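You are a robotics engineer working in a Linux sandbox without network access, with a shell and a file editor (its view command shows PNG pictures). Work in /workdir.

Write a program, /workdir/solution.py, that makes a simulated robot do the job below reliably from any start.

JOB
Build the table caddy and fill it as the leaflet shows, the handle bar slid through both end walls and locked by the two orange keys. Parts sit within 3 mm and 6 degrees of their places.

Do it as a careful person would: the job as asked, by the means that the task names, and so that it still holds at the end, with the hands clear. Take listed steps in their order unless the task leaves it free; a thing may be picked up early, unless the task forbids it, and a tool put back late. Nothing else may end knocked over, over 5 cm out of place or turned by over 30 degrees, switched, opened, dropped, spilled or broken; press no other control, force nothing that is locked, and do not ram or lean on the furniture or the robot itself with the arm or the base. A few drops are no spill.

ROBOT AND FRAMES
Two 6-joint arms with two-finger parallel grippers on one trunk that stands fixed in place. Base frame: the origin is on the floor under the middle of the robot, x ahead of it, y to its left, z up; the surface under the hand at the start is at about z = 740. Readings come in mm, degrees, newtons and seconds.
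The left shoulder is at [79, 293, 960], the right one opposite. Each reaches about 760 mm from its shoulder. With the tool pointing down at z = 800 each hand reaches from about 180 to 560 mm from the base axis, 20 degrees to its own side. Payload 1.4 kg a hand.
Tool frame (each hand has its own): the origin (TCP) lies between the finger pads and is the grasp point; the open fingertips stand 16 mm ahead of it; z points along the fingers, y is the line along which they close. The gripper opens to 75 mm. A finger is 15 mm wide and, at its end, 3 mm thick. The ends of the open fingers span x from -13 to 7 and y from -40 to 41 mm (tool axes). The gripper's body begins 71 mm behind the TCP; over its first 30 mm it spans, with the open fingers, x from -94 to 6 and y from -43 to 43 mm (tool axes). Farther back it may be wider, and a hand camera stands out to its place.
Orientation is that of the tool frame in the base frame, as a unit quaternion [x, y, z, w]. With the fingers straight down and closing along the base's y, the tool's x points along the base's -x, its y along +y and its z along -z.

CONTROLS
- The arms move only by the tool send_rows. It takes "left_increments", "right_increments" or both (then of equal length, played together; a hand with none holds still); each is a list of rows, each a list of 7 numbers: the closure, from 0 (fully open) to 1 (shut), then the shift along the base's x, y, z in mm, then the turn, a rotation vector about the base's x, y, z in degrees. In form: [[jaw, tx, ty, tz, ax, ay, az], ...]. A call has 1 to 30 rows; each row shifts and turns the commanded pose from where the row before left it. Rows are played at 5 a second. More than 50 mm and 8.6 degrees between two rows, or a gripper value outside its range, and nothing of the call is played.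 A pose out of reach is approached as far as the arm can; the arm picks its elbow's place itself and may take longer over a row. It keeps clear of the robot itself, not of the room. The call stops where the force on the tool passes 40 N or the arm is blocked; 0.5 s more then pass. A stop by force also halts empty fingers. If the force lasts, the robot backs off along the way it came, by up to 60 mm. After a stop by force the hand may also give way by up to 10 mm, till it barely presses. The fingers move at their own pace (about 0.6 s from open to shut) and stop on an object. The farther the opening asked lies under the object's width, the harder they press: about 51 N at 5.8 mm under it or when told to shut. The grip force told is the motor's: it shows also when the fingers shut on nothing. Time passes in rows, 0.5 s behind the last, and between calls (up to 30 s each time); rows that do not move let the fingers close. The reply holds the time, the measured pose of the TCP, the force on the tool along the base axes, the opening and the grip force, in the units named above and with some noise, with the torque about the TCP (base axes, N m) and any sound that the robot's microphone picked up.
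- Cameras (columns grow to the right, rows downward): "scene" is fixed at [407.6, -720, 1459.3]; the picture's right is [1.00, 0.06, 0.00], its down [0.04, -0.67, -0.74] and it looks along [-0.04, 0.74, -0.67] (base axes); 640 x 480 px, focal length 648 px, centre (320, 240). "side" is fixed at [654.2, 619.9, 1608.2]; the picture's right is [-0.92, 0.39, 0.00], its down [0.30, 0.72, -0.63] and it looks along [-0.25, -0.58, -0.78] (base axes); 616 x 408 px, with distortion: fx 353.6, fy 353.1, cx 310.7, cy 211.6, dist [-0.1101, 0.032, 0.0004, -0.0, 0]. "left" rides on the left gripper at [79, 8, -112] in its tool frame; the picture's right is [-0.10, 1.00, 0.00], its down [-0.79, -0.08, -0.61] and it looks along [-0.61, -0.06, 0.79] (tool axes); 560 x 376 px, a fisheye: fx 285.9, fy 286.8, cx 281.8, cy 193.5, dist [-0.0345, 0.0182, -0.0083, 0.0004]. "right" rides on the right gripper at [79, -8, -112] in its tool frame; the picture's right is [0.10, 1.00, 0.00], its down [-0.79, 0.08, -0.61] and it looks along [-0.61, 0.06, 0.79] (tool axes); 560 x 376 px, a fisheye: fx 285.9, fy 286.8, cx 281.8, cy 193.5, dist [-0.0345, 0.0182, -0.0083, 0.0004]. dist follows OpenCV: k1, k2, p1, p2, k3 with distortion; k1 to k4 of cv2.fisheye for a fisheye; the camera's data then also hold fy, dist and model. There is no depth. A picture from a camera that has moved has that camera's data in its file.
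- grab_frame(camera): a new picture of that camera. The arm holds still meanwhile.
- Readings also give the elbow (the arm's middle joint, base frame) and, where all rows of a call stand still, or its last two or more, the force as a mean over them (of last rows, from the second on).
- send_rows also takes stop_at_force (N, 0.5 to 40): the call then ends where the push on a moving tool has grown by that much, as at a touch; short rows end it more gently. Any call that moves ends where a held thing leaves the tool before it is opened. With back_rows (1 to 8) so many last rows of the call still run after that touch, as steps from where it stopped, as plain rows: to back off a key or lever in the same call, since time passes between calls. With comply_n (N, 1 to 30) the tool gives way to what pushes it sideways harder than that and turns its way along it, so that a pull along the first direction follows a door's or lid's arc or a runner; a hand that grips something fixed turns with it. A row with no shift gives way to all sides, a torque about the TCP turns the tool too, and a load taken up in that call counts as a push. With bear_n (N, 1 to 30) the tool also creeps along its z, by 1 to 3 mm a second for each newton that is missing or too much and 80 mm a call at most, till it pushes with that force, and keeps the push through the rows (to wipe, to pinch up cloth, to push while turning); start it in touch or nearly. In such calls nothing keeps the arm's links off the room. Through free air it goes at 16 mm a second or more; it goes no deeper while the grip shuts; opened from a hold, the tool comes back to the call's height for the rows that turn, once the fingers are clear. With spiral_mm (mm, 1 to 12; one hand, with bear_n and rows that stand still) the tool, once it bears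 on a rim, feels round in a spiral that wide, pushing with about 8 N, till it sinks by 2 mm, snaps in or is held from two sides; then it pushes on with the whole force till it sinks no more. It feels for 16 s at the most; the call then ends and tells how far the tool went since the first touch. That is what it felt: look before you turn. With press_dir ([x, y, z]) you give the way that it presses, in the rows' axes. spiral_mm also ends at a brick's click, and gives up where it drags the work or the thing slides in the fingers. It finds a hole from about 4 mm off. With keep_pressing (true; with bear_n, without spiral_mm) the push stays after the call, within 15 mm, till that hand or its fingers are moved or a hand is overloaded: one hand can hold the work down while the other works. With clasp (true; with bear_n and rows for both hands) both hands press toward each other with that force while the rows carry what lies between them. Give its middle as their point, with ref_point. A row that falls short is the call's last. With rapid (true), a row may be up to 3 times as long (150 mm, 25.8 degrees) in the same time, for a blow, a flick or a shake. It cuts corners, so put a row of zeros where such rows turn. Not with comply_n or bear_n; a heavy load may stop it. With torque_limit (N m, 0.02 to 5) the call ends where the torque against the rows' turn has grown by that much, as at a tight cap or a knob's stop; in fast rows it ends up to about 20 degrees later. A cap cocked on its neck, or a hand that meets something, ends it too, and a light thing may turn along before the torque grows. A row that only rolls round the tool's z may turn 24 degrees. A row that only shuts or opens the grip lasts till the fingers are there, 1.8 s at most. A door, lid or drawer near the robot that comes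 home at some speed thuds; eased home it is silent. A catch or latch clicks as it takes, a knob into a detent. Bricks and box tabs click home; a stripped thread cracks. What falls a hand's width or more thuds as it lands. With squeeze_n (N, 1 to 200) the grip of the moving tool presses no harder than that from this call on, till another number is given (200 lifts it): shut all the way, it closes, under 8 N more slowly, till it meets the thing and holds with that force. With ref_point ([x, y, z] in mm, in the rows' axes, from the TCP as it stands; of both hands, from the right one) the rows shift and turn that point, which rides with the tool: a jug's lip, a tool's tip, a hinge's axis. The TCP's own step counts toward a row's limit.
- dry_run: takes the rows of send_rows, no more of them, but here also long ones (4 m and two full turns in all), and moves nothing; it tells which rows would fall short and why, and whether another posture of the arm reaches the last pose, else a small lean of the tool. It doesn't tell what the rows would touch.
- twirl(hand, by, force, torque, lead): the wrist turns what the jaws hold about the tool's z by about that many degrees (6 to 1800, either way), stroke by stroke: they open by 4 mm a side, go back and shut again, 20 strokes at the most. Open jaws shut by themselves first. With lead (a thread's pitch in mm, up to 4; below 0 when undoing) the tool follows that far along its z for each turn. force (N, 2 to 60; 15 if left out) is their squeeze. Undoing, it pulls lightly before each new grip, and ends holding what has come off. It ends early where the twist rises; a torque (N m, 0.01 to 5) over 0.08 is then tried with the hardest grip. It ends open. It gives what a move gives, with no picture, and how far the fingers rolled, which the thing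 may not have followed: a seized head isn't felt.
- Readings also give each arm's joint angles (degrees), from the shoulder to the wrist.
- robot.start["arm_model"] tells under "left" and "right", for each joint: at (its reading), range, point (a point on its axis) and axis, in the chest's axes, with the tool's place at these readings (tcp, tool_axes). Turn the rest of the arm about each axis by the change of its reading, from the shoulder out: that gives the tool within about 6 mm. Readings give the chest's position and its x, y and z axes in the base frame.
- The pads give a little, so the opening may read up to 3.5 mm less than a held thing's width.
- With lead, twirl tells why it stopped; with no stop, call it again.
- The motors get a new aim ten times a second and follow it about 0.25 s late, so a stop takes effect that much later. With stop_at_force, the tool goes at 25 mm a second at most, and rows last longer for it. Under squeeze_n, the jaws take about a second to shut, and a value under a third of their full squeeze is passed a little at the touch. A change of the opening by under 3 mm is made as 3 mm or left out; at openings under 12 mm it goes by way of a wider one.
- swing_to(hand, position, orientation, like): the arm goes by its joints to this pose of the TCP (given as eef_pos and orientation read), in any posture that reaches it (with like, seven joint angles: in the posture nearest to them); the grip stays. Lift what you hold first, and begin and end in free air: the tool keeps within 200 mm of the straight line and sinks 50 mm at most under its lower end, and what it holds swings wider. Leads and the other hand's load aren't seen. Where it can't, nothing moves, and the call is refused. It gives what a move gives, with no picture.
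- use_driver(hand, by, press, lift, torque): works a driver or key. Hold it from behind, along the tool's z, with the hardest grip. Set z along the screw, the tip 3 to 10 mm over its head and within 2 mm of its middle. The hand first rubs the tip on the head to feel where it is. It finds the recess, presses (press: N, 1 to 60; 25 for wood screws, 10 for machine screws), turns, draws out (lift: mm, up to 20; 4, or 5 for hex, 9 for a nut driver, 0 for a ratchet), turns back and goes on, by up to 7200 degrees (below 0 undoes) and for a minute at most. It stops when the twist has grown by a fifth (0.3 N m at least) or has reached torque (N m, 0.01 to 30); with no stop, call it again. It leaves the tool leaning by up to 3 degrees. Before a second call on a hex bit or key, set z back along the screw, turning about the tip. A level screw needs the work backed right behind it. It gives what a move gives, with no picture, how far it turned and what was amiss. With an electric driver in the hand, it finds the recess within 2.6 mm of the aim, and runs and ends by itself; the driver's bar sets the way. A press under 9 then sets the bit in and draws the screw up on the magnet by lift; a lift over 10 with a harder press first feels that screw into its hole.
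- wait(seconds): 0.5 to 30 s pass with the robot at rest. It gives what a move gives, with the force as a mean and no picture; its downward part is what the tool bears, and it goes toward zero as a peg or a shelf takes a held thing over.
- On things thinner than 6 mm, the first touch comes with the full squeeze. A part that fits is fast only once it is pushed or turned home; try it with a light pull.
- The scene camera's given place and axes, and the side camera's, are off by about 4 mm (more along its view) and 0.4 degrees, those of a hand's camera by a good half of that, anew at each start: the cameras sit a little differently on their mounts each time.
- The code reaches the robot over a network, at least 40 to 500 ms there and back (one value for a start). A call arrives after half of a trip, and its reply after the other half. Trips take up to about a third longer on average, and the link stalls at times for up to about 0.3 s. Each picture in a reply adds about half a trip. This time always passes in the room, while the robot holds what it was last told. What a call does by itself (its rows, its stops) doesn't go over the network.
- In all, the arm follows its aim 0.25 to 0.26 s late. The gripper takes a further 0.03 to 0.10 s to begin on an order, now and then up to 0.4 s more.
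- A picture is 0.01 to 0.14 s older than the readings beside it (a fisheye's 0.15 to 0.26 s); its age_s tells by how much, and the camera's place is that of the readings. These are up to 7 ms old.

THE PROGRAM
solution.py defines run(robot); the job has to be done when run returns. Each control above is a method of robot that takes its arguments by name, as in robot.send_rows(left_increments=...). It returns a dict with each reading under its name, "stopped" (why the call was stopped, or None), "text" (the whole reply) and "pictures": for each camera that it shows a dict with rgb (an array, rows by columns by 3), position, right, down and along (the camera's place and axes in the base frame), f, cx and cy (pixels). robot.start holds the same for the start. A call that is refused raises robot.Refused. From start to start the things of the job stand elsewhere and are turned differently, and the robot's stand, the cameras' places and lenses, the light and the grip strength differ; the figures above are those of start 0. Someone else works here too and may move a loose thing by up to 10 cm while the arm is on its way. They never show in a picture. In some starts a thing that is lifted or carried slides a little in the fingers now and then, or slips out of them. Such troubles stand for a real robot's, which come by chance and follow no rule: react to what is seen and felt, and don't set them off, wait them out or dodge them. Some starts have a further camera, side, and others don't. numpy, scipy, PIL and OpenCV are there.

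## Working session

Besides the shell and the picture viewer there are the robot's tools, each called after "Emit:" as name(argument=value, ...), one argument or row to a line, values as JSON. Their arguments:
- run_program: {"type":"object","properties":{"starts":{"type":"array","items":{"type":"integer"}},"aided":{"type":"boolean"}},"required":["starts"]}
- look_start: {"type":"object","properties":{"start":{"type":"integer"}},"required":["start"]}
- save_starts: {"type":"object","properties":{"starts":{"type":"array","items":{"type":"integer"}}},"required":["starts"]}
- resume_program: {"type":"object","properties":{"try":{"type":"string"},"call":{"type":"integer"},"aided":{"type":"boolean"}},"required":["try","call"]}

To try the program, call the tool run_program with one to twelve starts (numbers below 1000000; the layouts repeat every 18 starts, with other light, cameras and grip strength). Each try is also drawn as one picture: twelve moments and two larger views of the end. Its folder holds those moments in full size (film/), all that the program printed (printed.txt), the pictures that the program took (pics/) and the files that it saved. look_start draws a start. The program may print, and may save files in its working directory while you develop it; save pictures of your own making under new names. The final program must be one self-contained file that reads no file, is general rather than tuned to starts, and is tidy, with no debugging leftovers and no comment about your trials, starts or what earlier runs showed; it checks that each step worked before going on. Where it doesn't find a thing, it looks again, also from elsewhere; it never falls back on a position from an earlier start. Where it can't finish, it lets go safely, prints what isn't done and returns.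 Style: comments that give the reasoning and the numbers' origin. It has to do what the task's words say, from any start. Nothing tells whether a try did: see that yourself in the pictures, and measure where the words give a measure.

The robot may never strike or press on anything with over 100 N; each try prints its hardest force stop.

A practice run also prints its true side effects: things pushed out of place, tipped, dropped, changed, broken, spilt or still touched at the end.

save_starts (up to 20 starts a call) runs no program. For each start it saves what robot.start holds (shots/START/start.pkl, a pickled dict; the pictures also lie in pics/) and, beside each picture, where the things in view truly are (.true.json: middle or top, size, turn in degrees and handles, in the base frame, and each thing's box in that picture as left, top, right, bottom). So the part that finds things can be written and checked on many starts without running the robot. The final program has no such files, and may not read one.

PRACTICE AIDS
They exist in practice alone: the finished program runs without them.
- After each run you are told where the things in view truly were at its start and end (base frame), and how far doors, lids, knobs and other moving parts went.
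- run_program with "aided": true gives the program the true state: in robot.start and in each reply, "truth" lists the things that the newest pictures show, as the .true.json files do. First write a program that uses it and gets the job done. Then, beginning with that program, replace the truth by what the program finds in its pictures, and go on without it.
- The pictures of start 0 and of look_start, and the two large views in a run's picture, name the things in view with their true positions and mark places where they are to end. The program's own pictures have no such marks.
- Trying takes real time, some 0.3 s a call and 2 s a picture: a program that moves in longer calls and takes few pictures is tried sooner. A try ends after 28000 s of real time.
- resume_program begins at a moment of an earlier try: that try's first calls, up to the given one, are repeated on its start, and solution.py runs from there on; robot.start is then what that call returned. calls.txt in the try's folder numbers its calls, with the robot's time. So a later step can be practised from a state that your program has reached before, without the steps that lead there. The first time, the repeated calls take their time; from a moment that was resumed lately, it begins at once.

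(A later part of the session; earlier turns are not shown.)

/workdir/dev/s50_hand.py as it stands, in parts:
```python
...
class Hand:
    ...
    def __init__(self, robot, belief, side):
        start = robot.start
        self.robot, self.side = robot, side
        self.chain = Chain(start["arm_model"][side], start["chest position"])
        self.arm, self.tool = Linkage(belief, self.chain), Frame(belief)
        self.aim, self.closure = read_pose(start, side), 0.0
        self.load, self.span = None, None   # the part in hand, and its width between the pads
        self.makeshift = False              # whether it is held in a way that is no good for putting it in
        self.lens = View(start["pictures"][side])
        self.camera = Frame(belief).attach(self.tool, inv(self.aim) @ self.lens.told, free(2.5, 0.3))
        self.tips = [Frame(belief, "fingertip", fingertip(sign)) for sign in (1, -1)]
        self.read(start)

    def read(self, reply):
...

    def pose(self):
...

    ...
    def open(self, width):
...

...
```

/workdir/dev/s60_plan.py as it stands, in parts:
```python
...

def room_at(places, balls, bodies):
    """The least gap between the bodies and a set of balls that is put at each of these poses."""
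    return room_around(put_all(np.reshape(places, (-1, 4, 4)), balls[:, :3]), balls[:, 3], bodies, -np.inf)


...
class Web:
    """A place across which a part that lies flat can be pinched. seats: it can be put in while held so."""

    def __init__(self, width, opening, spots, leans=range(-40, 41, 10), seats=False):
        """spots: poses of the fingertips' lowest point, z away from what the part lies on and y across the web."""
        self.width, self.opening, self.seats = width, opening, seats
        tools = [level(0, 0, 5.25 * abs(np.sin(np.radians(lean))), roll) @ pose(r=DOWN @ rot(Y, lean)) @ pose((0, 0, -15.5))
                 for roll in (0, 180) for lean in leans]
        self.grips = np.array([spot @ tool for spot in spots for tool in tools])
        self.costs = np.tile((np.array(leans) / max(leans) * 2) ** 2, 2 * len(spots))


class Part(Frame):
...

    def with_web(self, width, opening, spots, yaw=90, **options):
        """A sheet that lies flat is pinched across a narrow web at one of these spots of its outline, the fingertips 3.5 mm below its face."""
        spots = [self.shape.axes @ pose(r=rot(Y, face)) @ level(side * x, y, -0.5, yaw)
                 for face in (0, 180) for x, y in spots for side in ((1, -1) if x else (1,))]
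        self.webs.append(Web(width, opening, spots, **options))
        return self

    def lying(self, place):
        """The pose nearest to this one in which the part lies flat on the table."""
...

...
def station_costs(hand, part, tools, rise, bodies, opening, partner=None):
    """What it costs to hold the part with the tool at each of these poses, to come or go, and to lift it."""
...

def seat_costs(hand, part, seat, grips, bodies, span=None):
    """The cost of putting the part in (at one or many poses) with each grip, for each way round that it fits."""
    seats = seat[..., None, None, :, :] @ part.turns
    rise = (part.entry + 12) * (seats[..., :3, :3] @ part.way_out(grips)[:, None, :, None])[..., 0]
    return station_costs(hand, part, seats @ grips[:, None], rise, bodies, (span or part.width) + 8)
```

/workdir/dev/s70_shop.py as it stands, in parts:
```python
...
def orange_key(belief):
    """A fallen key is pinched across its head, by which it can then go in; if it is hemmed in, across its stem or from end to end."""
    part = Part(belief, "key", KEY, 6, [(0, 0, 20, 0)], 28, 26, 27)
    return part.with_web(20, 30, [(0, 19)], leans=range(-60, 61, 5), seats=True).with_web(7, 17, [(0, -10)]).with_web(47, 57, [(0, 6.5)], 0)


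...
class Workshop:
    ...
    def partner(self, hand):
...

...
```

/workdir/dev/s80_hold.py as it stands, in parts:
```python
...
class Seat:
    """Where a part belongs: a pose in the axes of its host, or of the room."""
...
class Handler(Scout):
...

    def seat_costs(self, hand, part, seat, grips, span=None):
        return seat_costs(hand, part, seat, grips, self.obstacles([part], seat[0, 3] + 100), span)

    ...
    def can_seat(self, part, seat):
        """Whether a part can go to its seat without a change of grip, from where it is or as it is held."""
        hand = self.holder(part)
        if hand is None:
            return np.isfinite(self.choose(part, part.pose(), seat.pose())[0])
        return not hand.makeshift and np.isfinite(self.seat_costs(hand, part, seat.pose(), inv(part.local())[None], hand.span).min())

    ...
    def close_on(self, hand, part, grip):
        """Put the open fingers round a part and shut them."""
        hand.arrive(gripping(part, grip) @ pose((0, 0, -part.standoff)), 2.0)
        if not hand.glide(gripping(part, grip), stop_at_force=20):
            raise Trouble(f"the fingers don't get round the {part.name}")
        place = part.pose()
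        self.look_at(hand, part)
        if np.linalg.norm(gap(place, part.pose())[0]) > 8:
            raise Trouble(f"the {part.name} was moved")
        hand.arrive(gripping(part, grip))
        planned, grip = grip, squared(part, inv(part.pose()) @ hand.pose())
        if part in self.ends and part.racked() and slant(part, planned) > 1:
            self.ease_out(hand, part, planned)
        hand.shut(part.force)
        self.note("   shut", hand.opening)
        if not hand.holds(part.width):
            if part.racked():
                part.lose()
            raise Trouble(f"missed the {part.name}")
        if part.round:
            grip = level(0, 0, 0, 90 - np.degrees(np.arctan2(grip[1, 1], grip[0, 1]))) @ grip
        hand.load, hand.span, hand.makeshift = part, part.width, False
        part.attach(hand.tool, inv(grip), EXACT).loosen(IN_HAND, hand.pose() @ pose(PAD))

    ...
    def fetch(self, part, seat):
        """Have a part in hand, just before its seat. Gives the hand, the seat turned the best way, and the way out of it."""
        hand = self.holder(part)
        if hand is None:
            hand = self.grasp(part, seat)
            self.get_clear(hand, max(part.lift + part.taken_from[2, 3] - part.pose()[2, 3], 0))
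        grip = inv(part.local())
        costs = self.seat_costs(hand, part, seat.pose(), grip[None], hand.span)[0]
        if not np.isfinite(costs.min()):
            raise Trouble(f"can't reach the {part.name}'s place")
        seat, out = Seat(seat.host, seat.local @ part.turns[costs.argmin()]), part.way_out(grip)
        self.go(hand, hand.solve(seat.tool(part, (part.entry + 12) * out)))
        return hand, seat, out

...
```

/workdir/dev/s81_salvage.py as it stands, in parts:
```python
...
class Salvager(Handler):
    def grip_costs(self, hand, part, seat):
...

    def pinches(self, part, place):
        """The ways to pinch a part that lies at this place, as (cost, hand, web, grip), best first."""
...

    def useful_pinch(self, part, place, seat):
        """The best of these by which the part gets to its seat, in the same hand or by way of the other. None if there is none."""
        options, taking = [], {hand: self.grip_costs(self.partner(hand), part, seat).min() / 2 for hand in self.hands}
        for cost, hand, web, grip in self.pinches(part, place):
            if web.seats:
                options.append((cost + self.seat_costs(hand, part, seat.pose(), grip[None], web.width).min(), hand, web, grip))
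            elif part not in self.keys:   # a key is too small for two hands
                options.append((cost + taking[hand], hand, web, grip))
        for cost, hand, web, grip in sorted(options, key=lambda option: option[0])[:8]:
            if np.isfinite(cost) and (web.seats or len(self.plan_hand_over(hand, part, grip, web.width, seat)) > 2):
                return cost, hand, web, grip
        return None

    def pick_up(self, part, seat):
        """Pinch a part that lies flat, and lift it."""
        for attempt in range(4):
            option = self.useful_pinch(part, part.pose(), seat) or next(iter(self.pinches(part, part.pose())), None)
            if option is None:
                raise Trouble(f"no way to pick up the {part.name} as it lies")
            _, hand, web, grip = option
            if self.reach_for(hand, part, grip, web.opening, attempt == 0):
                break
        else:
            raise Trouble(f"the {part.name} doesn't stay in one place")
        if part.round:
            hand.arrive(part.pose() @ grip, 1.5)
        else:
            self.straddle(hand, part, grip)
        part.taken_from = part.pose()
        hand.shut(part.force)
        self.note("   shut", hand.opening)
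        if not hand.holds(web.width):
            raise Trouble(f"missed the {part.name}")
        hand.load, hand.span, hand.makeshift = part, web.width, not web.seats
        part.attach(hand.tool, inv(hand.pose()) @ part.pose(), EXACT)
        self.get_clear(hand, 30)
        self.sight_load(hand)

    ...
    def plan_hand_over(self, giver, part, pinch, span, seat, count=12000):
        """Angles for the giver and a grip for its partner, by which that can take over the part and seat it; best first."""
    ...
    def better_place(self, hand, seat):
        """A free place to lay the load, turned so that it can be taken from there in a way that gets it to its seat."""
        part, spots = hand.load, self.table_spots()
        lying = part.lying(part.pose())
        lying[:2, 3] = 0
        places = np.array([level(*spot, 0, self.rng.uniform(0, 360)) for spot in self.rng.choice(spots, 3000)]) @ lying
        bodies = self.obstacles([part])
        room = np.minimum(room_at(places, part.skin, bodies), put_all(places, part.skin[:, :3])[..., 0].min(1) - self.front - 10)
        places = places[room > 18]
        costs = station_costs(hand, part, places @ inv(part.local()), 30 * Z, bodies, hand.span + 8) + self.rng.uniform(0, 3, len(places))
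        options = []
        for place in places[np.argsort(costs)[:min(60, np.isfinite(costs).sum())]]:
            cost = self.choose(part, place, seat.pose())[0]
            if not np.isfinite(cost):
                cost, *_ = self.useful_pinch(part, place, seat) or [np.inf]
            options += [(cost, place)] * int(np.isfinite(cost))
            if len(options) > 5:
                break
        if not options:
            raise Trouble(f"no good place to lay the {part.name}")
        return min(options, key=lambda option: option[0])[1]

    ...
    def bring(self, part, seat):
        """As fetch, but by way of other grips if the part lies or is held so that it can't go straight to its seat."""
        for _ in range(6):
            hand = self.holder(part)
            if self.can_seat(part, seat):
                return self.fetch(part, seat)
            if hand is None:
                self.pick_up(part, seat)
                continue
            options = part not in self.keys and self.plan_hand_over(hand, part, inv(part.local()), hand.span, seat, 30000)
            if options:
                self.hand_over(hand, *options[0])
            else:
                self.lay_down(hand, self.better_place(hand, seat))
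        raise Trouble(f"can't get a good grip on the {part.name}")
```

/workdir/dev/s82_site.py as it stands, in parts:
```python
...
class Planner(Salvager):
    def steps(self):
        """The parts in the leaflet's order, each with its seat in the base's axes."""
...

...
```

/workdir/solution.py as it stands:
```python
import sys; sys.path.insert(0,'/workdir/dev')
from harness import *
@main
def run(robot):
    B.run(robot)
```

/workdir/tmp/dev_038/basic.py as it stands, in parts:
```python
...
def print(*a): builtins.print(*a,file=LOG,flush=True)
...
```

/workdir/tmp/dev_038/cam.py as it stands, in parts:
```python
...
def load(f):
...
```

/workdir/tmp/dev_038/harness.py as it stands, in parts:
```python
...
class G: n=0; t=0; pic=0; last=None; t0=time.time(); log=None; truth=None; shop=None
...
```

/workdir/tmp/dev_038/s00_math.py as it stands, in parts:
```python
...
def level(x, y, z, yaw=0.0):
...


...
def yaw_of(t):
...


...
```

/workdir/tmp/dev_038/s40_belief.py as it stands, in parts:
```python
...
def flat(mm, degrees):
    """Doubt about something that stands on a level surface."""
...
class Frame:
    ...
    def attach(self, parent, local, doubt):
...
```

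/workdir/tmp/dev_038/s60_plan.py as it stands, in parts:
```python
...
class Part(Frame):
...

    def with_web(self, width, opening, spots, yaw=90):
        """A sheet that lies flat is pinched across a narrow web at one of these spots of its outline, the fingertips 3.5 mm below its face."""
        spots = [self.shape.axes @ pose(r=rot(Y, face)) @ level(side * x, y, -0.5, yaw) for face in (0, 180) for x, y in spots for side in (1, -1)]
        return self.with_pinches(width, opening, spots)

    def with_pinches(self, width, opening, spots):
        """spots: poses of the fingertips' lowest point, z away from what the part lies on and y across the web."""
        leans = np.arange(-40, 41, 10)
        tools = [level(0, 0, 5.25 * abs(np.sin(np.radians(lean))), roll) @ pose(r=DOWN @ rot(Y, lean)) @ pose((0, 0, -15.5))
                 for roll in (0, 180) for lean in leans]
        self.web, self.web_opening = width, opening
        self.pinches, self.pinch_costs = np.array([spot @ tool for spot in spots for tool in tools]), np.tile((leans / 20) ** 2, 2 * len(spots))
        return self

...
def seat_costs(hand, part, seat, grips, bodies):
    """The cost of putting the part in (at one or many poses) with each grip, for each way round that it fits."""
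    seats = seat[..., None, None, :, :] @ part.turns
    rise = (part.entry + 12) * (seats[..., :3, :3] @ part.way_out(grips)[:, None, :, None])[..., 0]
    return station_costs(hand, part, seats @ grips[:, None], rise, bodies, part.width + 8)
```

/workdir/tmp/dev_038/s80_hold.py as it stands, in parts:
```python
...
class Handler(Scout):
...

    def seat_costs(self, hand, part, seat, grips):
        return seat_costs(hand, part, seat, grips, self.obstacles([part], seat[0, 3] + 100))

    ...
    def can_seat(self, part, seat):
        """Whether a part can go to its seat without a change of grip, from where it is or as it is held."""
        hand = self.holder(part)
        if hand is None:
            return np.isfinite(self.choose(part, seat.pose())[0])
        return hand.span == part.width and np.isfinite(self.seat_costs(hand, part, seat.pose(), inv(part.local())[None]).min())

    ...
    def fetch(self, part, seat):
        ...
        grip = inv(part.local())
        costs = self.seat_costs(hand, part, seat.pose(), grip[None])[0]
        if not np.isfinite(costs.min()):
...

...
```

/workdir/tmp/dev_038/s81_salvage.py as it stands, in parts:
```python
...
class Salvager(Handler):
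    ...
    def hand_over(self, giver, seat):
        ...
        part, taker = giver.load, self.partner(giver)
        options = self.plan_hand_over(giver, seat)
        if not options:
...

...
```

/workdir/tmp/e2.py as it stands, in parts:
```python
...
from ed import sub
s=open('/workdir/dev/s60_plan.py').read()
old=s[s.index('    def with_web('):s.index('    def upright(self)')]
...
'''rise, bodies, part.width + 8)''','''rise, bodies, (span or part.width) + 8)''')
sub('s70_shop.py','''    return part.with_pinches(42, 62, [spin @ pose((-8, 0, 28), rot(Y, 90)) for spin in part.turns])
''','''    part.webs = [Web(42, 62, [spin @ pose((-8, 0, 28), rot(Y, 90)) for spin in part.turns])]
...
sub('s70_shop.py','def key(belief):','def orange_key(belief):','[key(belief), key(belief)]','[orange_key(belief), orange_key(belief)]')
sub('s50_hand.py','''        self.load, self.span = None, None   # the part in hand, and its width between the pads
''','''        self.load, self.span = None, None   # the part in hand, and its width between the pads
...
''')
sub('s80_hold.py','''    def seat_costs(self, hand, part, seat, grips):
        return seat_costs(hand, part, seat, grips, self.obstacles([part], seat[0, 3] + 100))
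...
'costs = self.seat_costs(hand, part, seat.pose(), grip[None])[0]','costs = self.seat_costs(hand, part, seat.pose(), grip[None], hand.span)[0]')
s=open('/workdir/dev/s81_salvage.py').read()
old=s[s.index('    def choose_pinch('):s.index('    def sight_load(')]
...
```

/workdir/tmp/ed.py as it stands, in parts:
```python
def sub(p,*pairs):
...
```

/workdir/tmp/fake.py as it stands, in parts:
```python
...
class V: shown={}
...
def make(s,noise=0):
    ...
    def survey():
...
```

```bash
cd /workdir && sleep 240; cat tmp/fk3a.txt tmp/fk3b.txt | cut -c1-150
```

```text
0 10 handle bar [294. -81.] 75 room 2 base [450.  62.] ok handovers 0 cpu 6 robot 90
0 10 handle bar [320. -47.] 10 room 16 base [450.  62.] ok handovers 10 cpu 13 robot 121
     TOUCH  left end wall -0.7 glide release
0 11 key [394. -36.] -169 room 14 base [450.  62.] ok handovers 10 cpu 8 robot 88
0 11 key [ 378. -179.] 56 room 9 base [450.  62.] ok handovers 10 cpu 9 robot 88
0 12 key [ 380. -209.] -17 room 11 base [450.  62.] ok handovers 10 cpu 16 robot 102
0 12 key [ 472. -308.] -142 room 25 base [450.  62.] ok handovers 10 cpu 16 robot 97
3 10 handle bar [ 392. -147.] 98 room 7 base [375.  92.] ok handovers 0 cpu 5 robot 86
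3 10 handle bar [431.  -2.] -161 room 5 base [375.  92.] ok handovers 0 cpu 6 robot 93
3 11 key [ 474. -193.] -19 room 4 base [375.  92.] ok handovers 10 cpu 4 robot 85
3 11 key [ 430. -179.] -27 room 21 base [375.  92.] ok handovers 10 cpu 4 robot 85
3 12 key [ 456. -157.] 176 room 8 base [375.  92.] ok handovers 10 cpu 23 robot 93
3 12 key [ 459. -165.] -179 room 14 base [375.  92.] ok handovers 10 cpu 7 robot 101
6 10 handle bar [ 280. -239.] 135 room 11 base [325. -52.] ok handovers 0 cpu 6 robot 92
6 10 handle bar [ 423. -271.] 88 room 10 base [325. -52.] ok handovers 0 cpu 5 robot 88
6 11 key [ 366. -419.] -3 room 11 base [325. -52.] ok handovers 10 cpu 3 robot 78
6 11 key [ 360. -412.] -39 room 10 base [325. -52.] ok handovers 10 cpu 4 robot 86
6 12 key [ 417. -306.] 141 room 22 base [325. -52.] FAILED no good place to lay the key handovers 0 cpu 56 robot 31
      TROUBLE no good place to lay the key
6 12 key [ 431. -289.] -127 room 4 base [325. -52.] FAILED no good place to lay the key handovers 0 cpu 52 robot 32
      TROUBLE no good place to lay the key
9 10 handle bar [387.  12.] 13 room 3 base [325. 110.] ok handovers 0 cpu 5 robot 90
9 10 handle bar [326.   3.] -5 room 12 base [325. 110.] ok handovers 20 cpu 101 robot 129
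      TROUBLE no free way for the left hand
9 11 key [ 477. -303.] -140 room 13 base [325. 110.] FAILED no good place to lay the key handovers 0 cpu 50 robot 32
      TROUBLE no good place to lay the key
9 11 key [ 412. -173.] 69 room 22 base [325. 110.] FAILED no good place to lay the key handovers 0 cpu 54 robot 32
      TROUBLE no good place to lay the key
9 12 key [400. -15.] 32 room 3 base [325. 110.] ok handovers 10 cpu 14 robot 98
9 12 key [ 436. -138.] -40 room 1 base [325. 110.] ok handovers 10 cpu 8 robot 92
13 10 handle bar [410. -91.] 11 room 23 base [393.  20.] ok handovers 0 cpu 6 robot 89
13 10 handle bar [ 369. -158.] -108 room 12 base [393.  20.] ok handovers 0 cpu 10 robot 89
13 11 key [ 470. -419.] -144 room 28 base [393.  20.] ok handovers 10 cpu 3 robot 83
13 11 key [ 464. -280.] 158 room 16 base [393.  20.] ok handovers 0 cpu 2 robot 50
13 12 key [435. -64.] 113 room 7 base [393.  20.] FAILED no way to pick up the key as it lies handovers 0 cpu 2 robot 29
      TROUBLE no way to pick up the key as it lies
13 12 key [474. -68.] 98 room 17 base [393.  20.] ok handovers 10 cpu 10 robot 101
1 10 handle bar [ 309. -225.] -108 room 13 base [343.  20.] ok handovers 0 cpu 4 robot 92
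1 10 handle bar [ 311. -217.] 137 room 12 base [343.  20.] ok handovers 0 cpu 4 robot 87
1 11 key [ 400. -289.] -142 room 9 base [343.  20.] ok handovers 10 cpu 3 robot 77
1 11 key [ 382. -279.] 135 room 26 base [343.  20.] ok handovers 0 cpu 1 robot 52
1 12 key [ 440. -304.] 85 room 6 base [343.  20.] ok handovers 10 cpu 7 robot 93
1 12 key [ 393. -275.] -110 room 28 base [343.  20.] ok handovers 10 cpu 6 robot 90
4 10 handle bar [ 269. -177.] 97 room 15 base [280.   2.] ok handovers 0 cpu 5 robot 92
4 10 handle bar [ 229. -167.] -101 room 5 base [280.   2.] ok handovers 0 cpu 6 robot 89
4 11 key [293. -99.] 87 room 14 base [280.   2.] FAILED no good place to lay the key handovers 0 cpu 60 robot 34
      TROUBLE no good place to lay the key
4 11 key [ 407. -385.] 106 room 4 base [280.   2.] FAILED no good place to lay the key handovers 0 cpu 46 robot 32
      TROUBLE no good place to lay the key
4 12 key [ 322. -251.] -103 room 8 base [280.   2.] FAILED no good place to lay the key handovers 0 cpu 45 robot 31
      TROUBLE no good place to lay the key
4 12 key [ 396. -289.] 44 room 3 base [280.   2.] FAILED no good place to lay the key handovers 0 cpu 51 robot 31
      TROUBLE no good place to lay the key
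7 10 handle bar [285. -13.] 18 room 4 base [280.  92.] ok handovers 0 cpu 5 robot 89
7 10 handle bar [ 260. -141.] 125 room 28 base [280.  92.] ok handovers 0 cpu 5 robot 92
7 11 key [ 273. -146.] -76 room 12 base [280.  92.] ok handovers 10 cpu 4 robot 84
7 11 key [ 332. -190.] 65 room 17 base [280.  92.] ok handovers 10 cpu 6 robot 83
7 12 key [ 345. -180.] 175 room 16 base [280.  92.] ok handovers 10 cpu 19 robot 93
      TROUBLE no good place to lay the key
7 12 key [ 325. -215.] -60 room 4 base [280.  92.] ok handovers 10 cpu 12 robot 89
10 10 handle bar [272.  -1.] 171 room 4 base [297. 120.] ok handovers 10 cpu 16 robot 121
10 10 handle bar [374. -54.] -96 room 12 base [297. 120.] ok handovers 0 cpu 7 robot 93
10 11 key [331.  12.] -163 room 13 base [297. 120.] FAILED no good place to lay the key handovers 0 cpu 50 robot 33
      TROUBLE no good place to lay the key
10 11 key [ 336. -204.] 153 room 1 base [297. 120.] FAILED no good place to lay the key handovers 0 cpu 56 robot 32
      TROUBLE no good place to lay the key
10 12 key [ 475. -222.] 123 room 16 base [297. 120.] FAILED no good place to lay the key handovers 0 cpu 57 robot 32
      TROUBLE no good place to lay the key
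10 12 key [ 322. -197.] -122 room 7 base [297. 120.] FAILED no good place to lay the key handovers 0 cpu 57 robot 31
      TROUBLE no good place to lay the key
12 10 handle bar [412. -23.] 99 room 1 base [325. 146.] ok handovers 0 cpu 7 robot 92
12 10 handle bar [308. -12.] -121 room 3 base [325. 146.] ok handovers 0 cpu 6 robot 93
12 11 key [ 429. -154.] -86 room 5 base [325. 146.] ok handovers 10 cpu 5 robot 85
12 11 key [ 379. -123.] -154 room 16 base [325. 146.] ok handovers 10 cpu 6 robot 87
12 12 key [ 416. -111.] -9 room 15 base [325. 146.] FAILED no good place to lay the key handovers 0 cpu 57 robot 32
      TROUBLE no good place to lay the key
12 12 key [ 335. -114.] -21 room 13 base [325. 146.] FAILED no good place to lay the key handovers 0 cpu 57 robot 32
      TROUBLE no good place to lay the key
```

```bash
cd /workdir && cat > tmp/fk4.py <<'E'
import sys; sys.path[:0]=['/workdir/dev','/workdir/tmp']
from fake import *
for s in map(int,sys.argv[1:]):
    w=make(s); w.survey(); P=pickle.load(open('/workdir/tmp/fk_%d.pk'%s,'rb'))
    for t,p in zip([w.base]+w.bottles,P): t.attach(None,p,flat(1,0))
    for part,local in w.steps()[:11]: part.attach(w.base,local,SEATED)
    k=w.keys[0]; web=k.webs[0]; G=web.grips
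    tilt=np.round(np.degrees(np.arccos(-G[:,2,2]))).astype(int)
    print('layout',s,np.round(w.base.pose()[:2,3]),round(yaw_of(w.base.pose())))
    for side in(1,-1):
        seat=Seat(w.bar,level(side*KEY_X,0,3,90))
        for h in w.hands:
            c=w.seat_costs(h,k,seat.pose(),G,20).min(1)
            up=G[:,2,0]>0
            print('  ',side,h.side[0],'cam-up',' '.join('%d:%.0f'%(t,c[(tilt==t)&up].min()) for t in range(30,95,10) if ((tilt==t)&up).any()),'| cam-down',' '.join('%d:%.0f'%(t,c[(tilt==t)&~up].min()) for t in range(30,95,10) if ((tilt==t)&~up).any()))
    if s==4:
        place=k.lying(level(350,-100,743,0)@inv(k.shape.axes))
        for h in w.hands:
          for t in range(30,95,10):
            for up_ in (0,1):
              best=[]
              for yaw in range(0,360,30):
                pl=k.lying(level(380,-100,743,yaw)@inv(k.shape.axes))
                c=station_costs(h,k,pl@G[(tilt==t)&(up==up_)],30*Z,[],30); best.append(c.min())
              print('   pick',h.side[0],t,up_,np.round(best))
E
OMP_NUM_THREADS=1 python tmp/fk4.py 4 10 12 6 9 0 3 13 1 7
```

```text
layout 4 [280.   2.] -180
   1 l cam-up 30:inf 40:inf 50:inf 60:inf 70:inf 80:inf 90:inf | cam-down 30:inf 40:inf 50:inf 60:inf 70:inf 80:inf 90:inf
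   1 r cam-up 30:inf 40:inf 50:inf 60:inf 70:inf 80:inf 90:inf | cam-down 30:inf 40:inf 50:inf 60:inf 70:inf 80:inf 90:inf
   -1 l cam-up 30:inf 40:inf 50:inf 60:inf 70:inf 80:inf 90:inf | cam-down 30:0 40:1 50:inf 60:inf 70:inf 80:inf 90:inf
   -1 r cam-up 30:inf 40:inf 50:inf 60:inf 70:inf 80:inf 90:inf | cam-down 30:0 40:1 50:inf 60:inf 70:inf 80:inf 90:inf
   pick l 30 0 [inf inf inf inf inf inf inf inf inf inf inf inf]
   pick l 30 1 [inf inf inf inf inf inf inf inf inf inf inf inf]
   pick l 40 0 [inf inf inf inf inf inf inf inf inf inf inf inf]
   pick l 40 1 [ 1.  1.  1. inf  2. inf inf inf inf inf inf  1.]
   pick l 50 0 [inf inf inf inf  4. inf inf inf inf inf inf  1.]
   pick l 50 1 [ 1.  1.  1.  5.  2. inf inf inf inf inf inf  1.]
   pick l 60 0 [inf inf inf  5.  2. inf inf inf inf inf inf  1.]
   pick l 60 1 [ 1.  1.  1.  1.  1. inf inf inf inf inf inf  1.]
   pick l 70 0 [inf inf inf inf  2. inf inf inf inf inf inf  1.]
   pick l 70 1 [ 1.  1.  1.  1.  1. inf inf inf inf inf  8.  1.]
   pick l 80 0 [inf inf inf inf  2. inf inf inf inf inf inf  1.]
   pick l 80 1 [ 1.  1.  1.  1.  2.  3. inf inf inf inf  2.  2.]
   pick l 90 0 [inf inf inf inf  2. inf inf inf inf inf  4.  2.]
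   pick l 90 1 [inf inf inf  6.  2.  2. inf inf inf inf  2.  3.]
   pick r 30 0 [inf inf inf inf inf inf inf inf inf inf inf inf]
   pick r 30 1 [inf inf inf inf inf inf inf inf inf inf inf inf]
   pick r 40 0 [inf inf inf inf inf inf inf inf inf inf inf inf]
   pick r 40 1 [inf inf  1. inf  1.  1.  1. inf inf inf inf inf]
   pick r 50 0 [inf  1.  1. inf inf inf  1.  1. inf inf inf inf]
   pick r 50 1 [inf  3.  1.  5.  1.  1.  1.  1. inf inf inf inf]
   pick r 60 0 [ 2.  1.  1. inf inf inf  1.  1.  2. inf inf inf]
   pick r 60 1 [inf  1.  1.  1.  1.  1.  1.  1. inf inf inf inf]
   pick r 70 0 [ 1.  1.  1. inf inf inf  1.  1.  1.  3. inf  5.]
   pick r 70 1 [inf  1.  1.  1.  1.  1.  1.  1. inf inf inf inf]
   pick r 80 0 [ 1.  1.  1. inf inf inf  1.  1.  1.  1.  1.  1.]
   pick r 80 1 [inf  1.  1.  1.  1.  1.  1.  1. inf inf inf inf]
   pick r 90 0 [ 1.  1.  2. inf inf inf  2.  1.  1.  1.  1.  1.]
   pick r 90 1 [inf  1.  1.  1.  1.  1.  1.  1.  3. inf inf inf]
layout 10 [297. 120.] 24
   1 l cam-up 30:1 40:1 50:inf 60:inf 70:inf 80:inf 90:inf | cam-down 30:0 40:1 50:1 60:inf 70:inf 80:inf 90:inf
   1 r cam-up 30:inf 40:inf 50:inf 60:inf 70:inf 80:inf 90:inf | cam-down 30:1 40:1 50:1 60:inf 70:inf 80:inf 90:inf
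   -1 l cam-up 30:0 40:inf 50:inf 60:inf 70:inf 80:inf 90:inf | cam-down 30:0 40:0 50:inf 60:inf 70:inf 80:inf 90:inf
   -1 r cam-up 30:inf 40:inf 50:inf 60:inf 70:inf 80:inf 90:inf | cam-down 30:0 40:0 50:inf 60:inf 70:inf 80:inf 90:inf
layout 12 [325. 146.] 30
   1 l cam-up 30:1 40:1 50:inf 60:inf 70:inf 80:inf 90:inf | cam-down 30:0 40:1 50:1 60:inf 70:inf 80:inf 90:inf
   1 r cam-up 30:inf 40:inf 50:inf 60:inf 70:inf 80:inf 90:inf | cam-down 30:inf 40:1 50:1 60:inf 70:inf 80:inf 90:inf
   -1 l cam-up 30:0 40:inf 50:inf 60:inf 70:inf 80:inf 90:inf | cam-down 30:0 40:0 50:inf 60:inf 70:inf 80:inf 90:inf
   -1 r cam-up 30:inf 40:inf 50:inf 60:inf 70:inf 80:inf 90:inf | cam-down 30:0 40:0 50:inf 60:inf 70:inf 80:inf 90:inf
layout 6 [325. -52.] 15
   1 l cam-up 30:1 40:1 50:inf 60:inf 70:inf 80:inf 90:inf | cam-down 30:1 40:1 50:1 60:inf 70:inf 80:inf 90:inf
   1 r cam-up 30:inf 40:inf 50:inf 60:inf 70:inf 80:inf 90:inf | cam-down 30:0 40:1 50:1 60:inf 70:inf 80:inf 90:inf
   -1 l cam-up 30:inf 40:inf 50:inf 60:inf 70:inf 80:inf 90:inf | cam-down 30:0 40:1 50:inf 60:inf 70:inf 80:inf 90:inf
   -1 r cam-up 30:inf 40:inf 50:inf 60:inf 70:inf 80:inf 90:inf | cam-down 30:0 40:0 50:inf 60:inf 70:inf 80:inf 90:inf
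layout 9 [325. 110.] 165
   1 l cam-up 30:inf 40:inf 50:inf 60:inf 70:inf 80:inf 90:inf | cam-down 30:0 40:0 50:inf 60:inf 70:inf 80:inf 90:inf
   1 r cam-up 30:inf 40:inf 50:inf 60:inf 70:inf 80:inf 90:inf | cam-down 30:5 40:6 50:inf 60:inf 70:inf 80:inf 90:inf
   -1 l cam-up 30:inf 40:inf 50:inf 60:inf 70:inf 80:inf 90:inf | cam-down 30:0 40:1 50:1 60:inf 70:inf 80:inf 90:inf
   -1 r cam-up 30:1 40:1 50:inf 60:inf 70:inf 80:inf 90:inf | cam-down 30:5 40:1 50:1 60:inf 70:inf 80:inf 90:inf
layout 0 [450.  62.] 137
   1 l cam-up 30:inf 40:inf 50:inf 60:inf 70:inf 80:inf 90:inf | cam-down 30:0 40:0 50:0 60:0 70:1 80:1 90:inf
   1 r cam-up 30:inf 40:inf 50:inf 60:inf 70:inf 80:inf 90:inf | cam-down 30:inf 40:inf 50:inf 60:inf 70:inf 80:inf 90:inf
   -1 l cam-up 30:inf 40:inf 50:inf 60:inf 70:inf 80:inf 90:inf | cam-down 30:1 40:1 50:1 60:inf 70:inf 80:inf 90:inf
   -1 r cam-up 30:inf 40:inf 50:inf 60:inf 70:inf 80:inf 90:inf | cam-down 30:inf 40:inf 50:inf 60:inf 70:inf 80:inf 90:inf
layout 3 [375.  92.] -60
   1 l cam-up 30:inf 40:inf 50:inf 60:inf 70:inf 80:inf 90:inf | cam-down 30:0 40:1 50:1 60:inf 70:inf 80:inf 90:inf
   1 r cam-up 30:1 40:1 50:1 60:1 70:inf 80:inf 90:inf | cam-down 30:5 40:1 50:1 60:2 70:inf 80:inf 90:inf
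   -1 l cam-up 30:inf 40:inf 50:inf 60:inf 70:inf 80:inf 90:inf | cam-down 30:0 40:0 50:0 60:0 70:1 80:1 90:inf
   -1 r cam-up 30:1 40:1 50:inf 60:inf 70:inf 80:inf 90:inf | cam-down 30:inf 40:2 50:1 60:inf 70:inf 80:inf 90:inf
layout 13 [393.  20.] -75
   1 l cam-up 30:inf 40:inf 50:inf 60:inf 70:inf 80:inf 90:inf | cam-down 30:1 40:1 50:1 60:inf 70:inf 80:inf 90:inf
   1 r cam-up 30:0 40:0 50:0 60:0 70:1 80:1 90:inf | cam-down 30:0 40:0 50:0 60:0 70:1 80:inf 90:inf
   -1 l cam-up 30:inf 40:inf 50:inf 60:inf 70:inf 80:inf 90:inf | cam-down 30:0 40:0 50:0 60:0 70:1 80:1 90:inf
   -1 r cam-up 30:1 40:1 50:inf 60:inf 70:inf 80:inf 90:inf | cam-down 30:1 40:1 50:1 60:inf 70:inf 80:inf 90:inf
layout 1 [343.  20.] -105
   1 l cam-up 30:1 40:1 50:inf 60:inf 70:inf 80:inf 90:inf | cam-down 30:0 40:1 50:1 60:inf 70:inf 80:inf 90:inf
   1 r cam-up 30:inf 40:inf 50:inf 60:inf 70:inf 80:inf 90:inf | cam-down 30:0 40:0 50:0 60:0 70:1 80:1 90:inf
   -1 l cam-up 30:0 40:0 50:0 60:0 70:1 80:2 90:inf | cam-down 30:0 40:0 50:0 60:1 70:1 80:inf 90:inf
   -1 r cam-up 30:inf 40:inf 50:inf 60:inf 70:inf 80:inf 90:inf | cam-down 30:0 40:1 50:1 60:inf 70:inf 80:inf 90:inf
layout 7 [280.  92.] -150
   1 l cam-up 30:1 40:1 50:inf 60:inf 70:inf 80:inf 90:inf | cam-down 30:0 40:1 50:inf 60:inf 70:inf 80:inf 90:inf
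   1 r cam-up 30:inf 40:inf 50:inf 60:inf 70:inf 80:inf 90:inf | cam-down 30:0 40:1 50:inf 60:inf 70:inf 80:inf 90:inf
   -1 l cam-up 30:1 40:1 50:inf 60:inf 70:inf 80:inf 90:inf | cam-down 30:0 40:1 50:1 60:inf 70:inf 80:inf 90:inf
   -1 r cam-up 30:inf 40:inf 50:inf 60:inf 70:inf 80:inf 90:inf | cam-down 30:1 40:1 50:1 60:inf 70:inf 80:inf 90:inf
```

```bash
cd /workdir && cat > tmp/e3.py <<'E'
import sys; sys.path.insert(0,'/workdir/tmp')
from ed import sub
sub('s60_plan.py','''    """A place across which a part that lies flat can be pinched. seats: it can be put in while held so."""

    def __init__(self, width, opening, spots, leans=range(-40, 41, 10), seats=False):''','''    """A place across which a part that lies flat can be pinched."""

    def __init__(self, width, opening, spots):''',
'''        self.width, self.opening, self.seats = width, opening, seats
''','''        self.width, self.opening, leans = width, opening, np.arange(-40, 41, 10)
''',
'''np.tile((np.array(leans) / max(leans) * 2) ** 2, 2 * len(spots))''','''np.tile((leans / 20) ** 2, 2 * len(spots))''',
'yaw=90, **options):','yaw=90):','spots, **options))','spots))',
'bodies, span=None):','bodies):','(span or part.width) + 8','part.width + 8')
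sub('s70_shop.py','''    """A fallen key is pinched across its head, by which it can then go in; if it is hemmed in, across its stem or from end to end."""''',
'''    """A fallen key is pinched across its stem; if that is hemmed in, it is first moved by its head or from end to end."""''',
'''part.with_web(20, 30, [(0, 19)], leans=range(-60, 61, 5), seats=True).with_web(7, 17, [(0, -10)]).with_web(47, 57, [(0, 6.5)], 0)''',
'''part.with_web(7, 17, [(0, -11)]).with_web(20, 30, [(0, 19)]).with_web(47, 57, [(0, 6.5)], 0)''')
sub('s50_hand.py','''        self.makeshift = False              # whether it is held in a way that is no good for putting it in
''','''        self.pinching = False               # whether it is held by a web, which is no good for putting it in
''')
sub('s80_hold.py','seat, grips, span=None):','seat, grips):',' + 100), span)',' + 100))','not hand.makeshift and','not hand.pinching and','[None], hand.span).min())','[None]).min())',
'hand.makeshift = part','hand.pinching = part','grip[None], hand.span)[0]','grip[None])[0]')
s=open('/workdir/dev/s81_salvage.py').read()
old=s[s.index('    def useful_pinch('):s.index('    def pick_up(')]
sub('s81_salvage.py',old,'''    def passing_pinch(self, part, place, seat):
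        """The best of these from which the other hand can take the part over and seat it, if there is one. The first web is meant for that."""
        taking = {hand: self.grip_costs(self.partner(hand), part, seat).min() / 2 for hand in self.hands}
        options = [(cost + taking[hand], hand, web, grip) for cost, hand, web, grip in self.pinches(part, place) if web is part.webs[0]]
        for cost, hand, web, grip in sorted(options, key=lambda option: option[0])[:8]:
            if np.isfinite(cost) and len(self.plan_hand_over(hand, part, grip, web.width, seat)) > 2:
                return cost, hand, web, grip
        return None

''','option = self.useful_pinch(','option = self.passing_pinch(','cost, *_ = self.useful_pinch(','cost, *_ = self.passing_pinch(',
'hand.makeshift = part, web.width, not web.seats','hand.pinching = part, web.width, True',
'options = part not in self.keys and self.plan_hand_over(','options = self.plan_hand_over(')
E
python tmp/e3.py; export OMP_NUM_THREADS=1; (for s in 0 3 6 9 13; do timeout 250 python tmp/fk3.py $s 1 2 11 12; done > tmp/fk3a.txt 2>&1 &) ; for s in 1 4 7 10 12; do timeout 250 python tmp/fk3.py $s 1 2 11 12; done > tmp/fk3b.txt 2>&1 ; sleep 20; cat tmp/fk3a.txt tmp/fk3b.txt | cut -c1-150
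```

```text
0 11 key [398. -63.] -7 room 4 base [450.  62.] ok handovers 11 cpu 6 robot 112
0 11 key [363. -32.] 100 room 30 base [450.  62.] ok handovers 1 cpu 3 robot 75
0 12 key [414. -58.] -52 room 1 base [450.  62.] ok handovers 11 cpu 12 robot 127
0 12 key [385. -47.] -122 room 10 base [450.  62.] ok handovers 1 cpu 6 robot 85
3 11 key [ 389. -241.] -26 room 33 base [375.  92.] ok handovers 1 cpu 3 robot 73
3 11 key [ 445. -190.] -115 room 12 base [375.  92.] ok handovers 1 cpu 3 robot 75
3 12 key [364. -67.] -126 room 19 base [375.  92.] ok handovers 1 cpu 6 robot 89
3 12 key [ 462. -157.] 50 room 5 base [375.  92.] ok handovers 1 cpu 5 robot 86
6 11 key [ 366. -152.] -149 room 1 base [325. -52.] ok handovers 1 cpu 5 robot 78
6 11 key [ 419. -337.] -46 room 14 base [325. -52.] ok handovers 1 cpu 3 robot 71
6 12 key [ 444. -326.] -170 room 2 base [325. -52.] ok handovers 1 cpu 7 robot 92
6 12 key [ 398. -324.] -15 room 16 base [325. -52.] ok handovers 1 cpu 6 robot 83
9 11 key [412. -94.] 13 room 3 base [325. 110.] ok handovers 1 cpu 3 robot 73
9 11 key [ 477. -303.] -140 room 13 base [325. 110.] ok handovers 1 cpu 3 robot 78
9 12 key [401. -15.] 32 room 4 base [325. 110.] ok handovers 1 cpu 6 robot 86
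9 12 key [ 436. -138.] -40 room 1 base [325. 110.] ok handovers 1 cpu 6 robot 86
13 11 key [ 469. -285.] 3 room 11 base [393.  20.] ok handovers 1 cpu 4 robot 73
13 11 key [ 470. -286.] -34 room 13 base [393.  20.] ok handovers 1 cpu 3 robot 72
13 12 key [499. -99.] -25 room 12 base [393.  20.] ok handovers 1 cpu 6 robot 85
13 12 key [ 419. -256.] -108 room 11 base [393.  20.] ok handovers 1 cpu 6 robot 92
1 11 key [ 417. -238.] 131 room 11 base [343.  20.] ok handovers 1 cpu 2 robot 72
1 11 key [383. -95.] -115 room 9 base [343.  20.] ok handovers 11 cpu 14 robot 103
1 12 key [ 416. -266.] -153 room 19 base [343.  20.] ok handovers 1 cpu 6 robot 84
1 12 key [ 436. -210.] 143 room 5 base [343.  20.] ok handovers 11 cpu 14 robot 117
     TOUCH  right right rack 0.3 glide arrive
4 11 key [ 355. -255.] -12 room 3 base [280.   2.] ok handovers 1 cpu 3 robot 73
4 11 key [ 381. -182.] -16 room 11 base [280.   2.] ok handovers 1 cpu 3 robot 73
4 12 key [ 356. -301.] 75 room 8 base [280.   2.] ok handovers 11 cpu 12 robot 123
4 12 key [ 276. -190.] 53 room 9 base [280.   2.] ok handovers 1 cpu 7 robot 87
7 11 key [326.   5.] 113 room 10 base [280.  92.] ok handovers 1 cpu 3 robot 74
7 11 key [ 379. -200.] -97 room 6 base [280.  92.] ok handovers 1 cpu 3 robot 75
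7 12 key [ 365. -195.] -118 room 6 base [280.  92.] ok handovers 1 cpu 7 robot 85
7 12 key [ 420. -206.] -100 room 3 base [280.  92.] ok handovers 1 cpu 6 robot 82
10 11 key [326.  -8.] 76 room 8 base [297. 120.] ok handovers 11 cpu 10 robot 113
10 11 key [ 342. -159.] 72 room 8 base [297. 120.] ok handovers 1 cpu 3 robot 73
10 12 key [ 374. -190.] 39 room 10 base [297. 120.] ok handovers 1 cpu 6 robot 87
10 12 key [ 324. -188.] 136 room 25 base [297. 120.] ok handovers 1 cpu 5 robot 84
12 11 key [ 370. -115.] 148 room 9 base [325. 146.] ok handovers 1 cpu 4 robot 77
12 11 key [ 413. -149.] -86 room 11 base [325. 146.] ok handovers 1 cpu 2 robot 74
12 12 key [ 416. -153.] 60 room 1 base [325. 146.] ok handovers 11 cpu 11 robot 113
12 12 key [374.  54.] -46 room 11 base [325. 146.] ok handovers 1 cpu 6 robot 91
```

```bash
cd /workdir && sed -i 's/^ORDERS=.*/ORDERS=[[11,12,10,4],[10,11,12,6],[12,10,11,0],[11,10,12,7]]/' tmp/drops.py && cp tmp/drops.py solution.py
```

```text
(no output)
```

Emit:
run_program(
  starts=[20,21,22,23],
  aided=true,
)

```text
start 20: the program ran to its end; ended at 570 s after 304 calls; force stops 0; side effects: cd salt broken; picture: runs/039_start20/film.png
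truly, at the start (base frame, mm): caddy base middle [353.0, 31.0, 746.0], turned 130.0 degrees; side wall middle [475.0, 250.0, 778.0], turned -90.0 degrees; side wall middle [565.0, 250.0, 778.0], turned -90.0 degrees; tabbed divider middle [520.0, 250.0, 778.0], turned -90.0 degrees; cross divider middle [475.0, -155.0, 770.0], turned -90.0 degrees; end wall middle [520.0, -155.0, 815.0], turned -90.0 degrees; end wall middle [565.0, -155.0, 815.0], turned -90.0 degrees; handle bar middle [375.0, -130.0, 758.0], turned -90.0 degrees; orange key middle [413.0, -295.0, 770.0], turned -90.0 degrees; orange key middle [457.0, -295.0, 770.0], turned -90.0 degrees; salt shaker middle [546.0, 404.0, 780.0], turned 41.0 degrees; pepper shaker middle [622.0, 245.0, 780.0], turned 137.0 degrees; sauce bottle middle [357.0, 231.0, 791.0], turned 12.0 degrees; mustard bottle middle [398.0, 323.0, 791.0], turned -6.0 degrees; leaflet middle [708.0, -44.0, 873.0], turned -83.0 degrees
truly, at the end (base frame, mm): caddy base middle [353.0, 31.0, 746.0], turned 130.0 degrees; side wall middle [475.0, 250.0, 778.0], turned -90.0 degrees; side wall middle [565.0, 250.0, 778.0], turned -90.0 degrees; tabbed divider middle [520.0, 250.0, 778.0], turned -90.0 degrees; cross divider middle [475.0, -155.0, 770.0], turned -90.0 degrees; end wall middle [520.0, -155.0, 815.0], turned -90.0 degrees; end wall middle [565.0, -155.0, 815.0], turned -90.0 degrees; handle bar middle [376.0, -128.0, 758.0], turned -90.0 degrees; orange key middle [421.0, -131.0, 743.0], turned -66.0 degrees; orange key middle [427.0, 101.0, 743.0], turned -178.0 degrees; salt shaker middle [-8112.0, 514.0, -60001.0], turned -69.0 degrees; pepper shaker middle [622.0, 245.0, 780.0], turned 137.0 degrees; sauce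 bottle middle [357.0, 231.0, 791.0], turned 12.0 degrees; mustard bottle middle [398.0, 323.0, 791.0], turned -6.0 degrees; leaflet middle [729.0, -35.0, 873.0], turned -87.0 degrees

start 21: the program ran to its end; ended at 747 s after 360 calls; force stops 0; side effects: none; picture: runs/039_start21/film.png
truly, at the start (base frame, mm): caddy base middle [480.0, 111.0, 746.0], turned -34.0 degrees; side wall middle [525.0, 300.0, 778.0], turned -90.0 degrees; side wall middle [615.0, 300.0, 778.0], turned -90.0 degrees; tabbed divider middle [570.0, 300.0, 778.0], turned -90.0 degrees; cross divider middle [525.0, -105.0, 770.0], turned -90.0 degrees; end wall middle [570.0, -105.0, 815.0], turned -90.0 degrees; end wall middle [615.0, -105.0, 815.0], turned -90.0 degrees; handle bar middle [425.0, -80.0, 758.0], turned -90.0 degrees; orange key middle [463.0, -245.0, 770.0], turned -90.0 degrees; orange key middle [507.0, -245.0, 770.0], turned -90.0 degrees; salt shaker middle [652.0, 84.0, 780.0], turned 158.0 degrees; pepper shaker middle [417.0, 509.0, 780.0], turned 44.0 degrees; sauce bottle middle [627.0, 473.0, 791.0], turned -154.0 degrees; mustard bottle middle [433.0, 304.0, 791.0], turned -62.0 degrees; red letter v middle [465.0, -490.0, 783.0], turned -90.0 degrees; red letter s middle [465.0, -550.0, 783.0], turned -90.0 degrees
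truly, at the end (base frame, mm):

start 22: the program ran to its end; ended at 576 s after 304 calls; force stops 0; side effects: none; picture: runs/039_start22/film.png
truly, at the start (base frame, mm): caddy base middle [339.0, 6.0, 746.0], turned 180.0 degrees; side wall middle [425.0, 200.0, 778.0], turned -90.0 degrees; side wall middle [515.0, 200.0, 778.0], turned -90.0 degrees; tabbed divider middle [470.0, 200.0, 778.0], turned -90.0 degrees; cross divider middle [425.0, -205.0, 770.0], turned -90.0 degrees; end wall middle [470.0, -205.0, 815.0], turned -90.0 degrees; end wall middle [515.0, -205.0, 815.0], turned -90.0 degrees; handle bar middle [325.0, -180.0, 758.0], turned -90.0 degrees; orange key middle [363.0, -345.0, 770.0], turned -90.0 degrees; orange key middle [407.0, -345.0, 770.0], turned -90.0 degrees; salt shaker middle [255.0, 154.0, 780.0], turned 157.0 degrees; pepper shaker middle [354.0, 388.0, 780.0], turned 112.0 degrees; sauce bottle middle [256.0, 274.0, 791.0], turned 112.0 degrees; mustard bottle middle [429.0, 376.0, 791.0], turned -60.0 degrees; leaflet middle [723.0, 84.0, 873.0], turned -96.0 degrees
truly, at the end (base frame, mm): caddy base middle [339.0, 7.0, 746.0], turned 180.0 degrees; side wall middle [293.0, -109.0, 757.0], turned -141.0 degrees; side wall middle [515.0, 200.0, 778.0], turned -90.0 degrees; tabbed divider middle [470.0, 200.0, 778.0], turned -90.0 degrees; cross divider middle [426.0, -205.0, 770.0], turned -90.0 degrees; end wall middle [470.0, -205.0, 815.0], turned -90.0 degrees; end wall middle [515.0, -205.0, 815.0], turned -90.0 degrees; handle bar middle [356.0, -138.0, 772.0], turned 161.0 degrees; orange key middle [370.0, -161.0, 743.0], turned 60.0 degrees; orange key middle [335.0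, 178.0, 743.0], turned -11.0 degrees; salt shaker middle [255.0, 154.0, 780.0], turned 157.0 degrees; pepper shaker middle [354.0, 388.0, 780.0], turned 112.0 degrees; sauce bottle middle [256.0, 274.0, 791.0], turned 112.0 degrees; mustard bottle middle [429.0, 376.0, 791.0], turned -60.0 degrees; red letter v middle [365.0, -590.0, 783.0], turned -90.0 degrees

start 23: the program ran to its end; ended at 709 s after 382 calls; force stops 0; side effects: none; picture: runs/039_start23/film.png
truly, at the start (base frame, mm): caddy base middle [488.0, 89.0, 746.0], turned 88.0 degrees; side wall middle [425.0, 300.0, 778.0], turned -90.0 degrees; side wall middle [515.0, 300.0, 778.0], turned -90.0 degrees; tabbed divider middle [470.0, 300.0, 778.0], turned -90.0 degrees; cross divider middle [425.0, -105.0, 770.0], turned -90.0 degrees; end wall middle [470.0, -105.0, 815.0], turned -90.0 degrees; end wall middle [515.0, -105.0, 815.0], turned -90.0 degrees; handle bar middle [325.0, -80.0, 758.0], turned -90.0 degrees; orange key middle [363.0, -245.0, 770.0], turned -90.0 degrees; orange key middle [407.0, -245.0, 770.0], turned -90.0 degrees; salt shaker middle [319.0, 196.0, 780.0], turned 36.0 degrees; pepper shaker middle [288.0, 388.0, 780.0], turned 34.0 degrees; sauce bottle middle [323.0, 79.0, 791.0], turned -144.0 degrees; mustard bottle middle [345.0, 312.0, 791.0], turned 61.0 degrees; red letter v middle [365.0, -490.0, 783.0], turned -90.0 degrees; red letter i middle [425.0, -490.0, 783.0], turned -90.0 degrees
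truly, at the end (base frame, mm): caddy base middle [488.0, 89.0, 746.0], turned 88.0 degrees; side wall middle [425.0, 300.0, 778.0], turned -90.0 degrees; side wall middle [515.0, 300.0, 778.0], turned -90.0 degrees; tabbed divider middle [470.0, 300.0, 778.0], turned -90.0 degrees; cross divider middle [425.0, -105.0, 770.0], turned -90.0 degrees; end wall middle [466.0, -105.0, 815.0], turned -90.0 degrees; end wall middle [519.0, -105.0, 815.0], turned -90.0 degrees; handle bar middle [361.0, -132.0, 743.0], turned 68.0 degrees; orange key middle [393.0, -133.0, 743.0], turned -169.0 degrees; orange key middle [362.0, -65.0, 743.0], turned -34.0 degrees; salt shaker middle [319.0, 196.0, 780.0], turned 36.0 degrees; pepper shaker middle [288.0, 388.0, 780.0], turned 34.0 degrees; sauce bottle middle [323.0, 79.0, 791.0], turned -144.0 degrees; mustard bottle middle [479.0, 69.0, 773.0], turned 8.0 degrees; red letter v middle [365.0, -490.0, 783.0], turned -90.0 degrees; red letter i middle [425.0, -490.0, 783.0], turned -90.0 degrees
```

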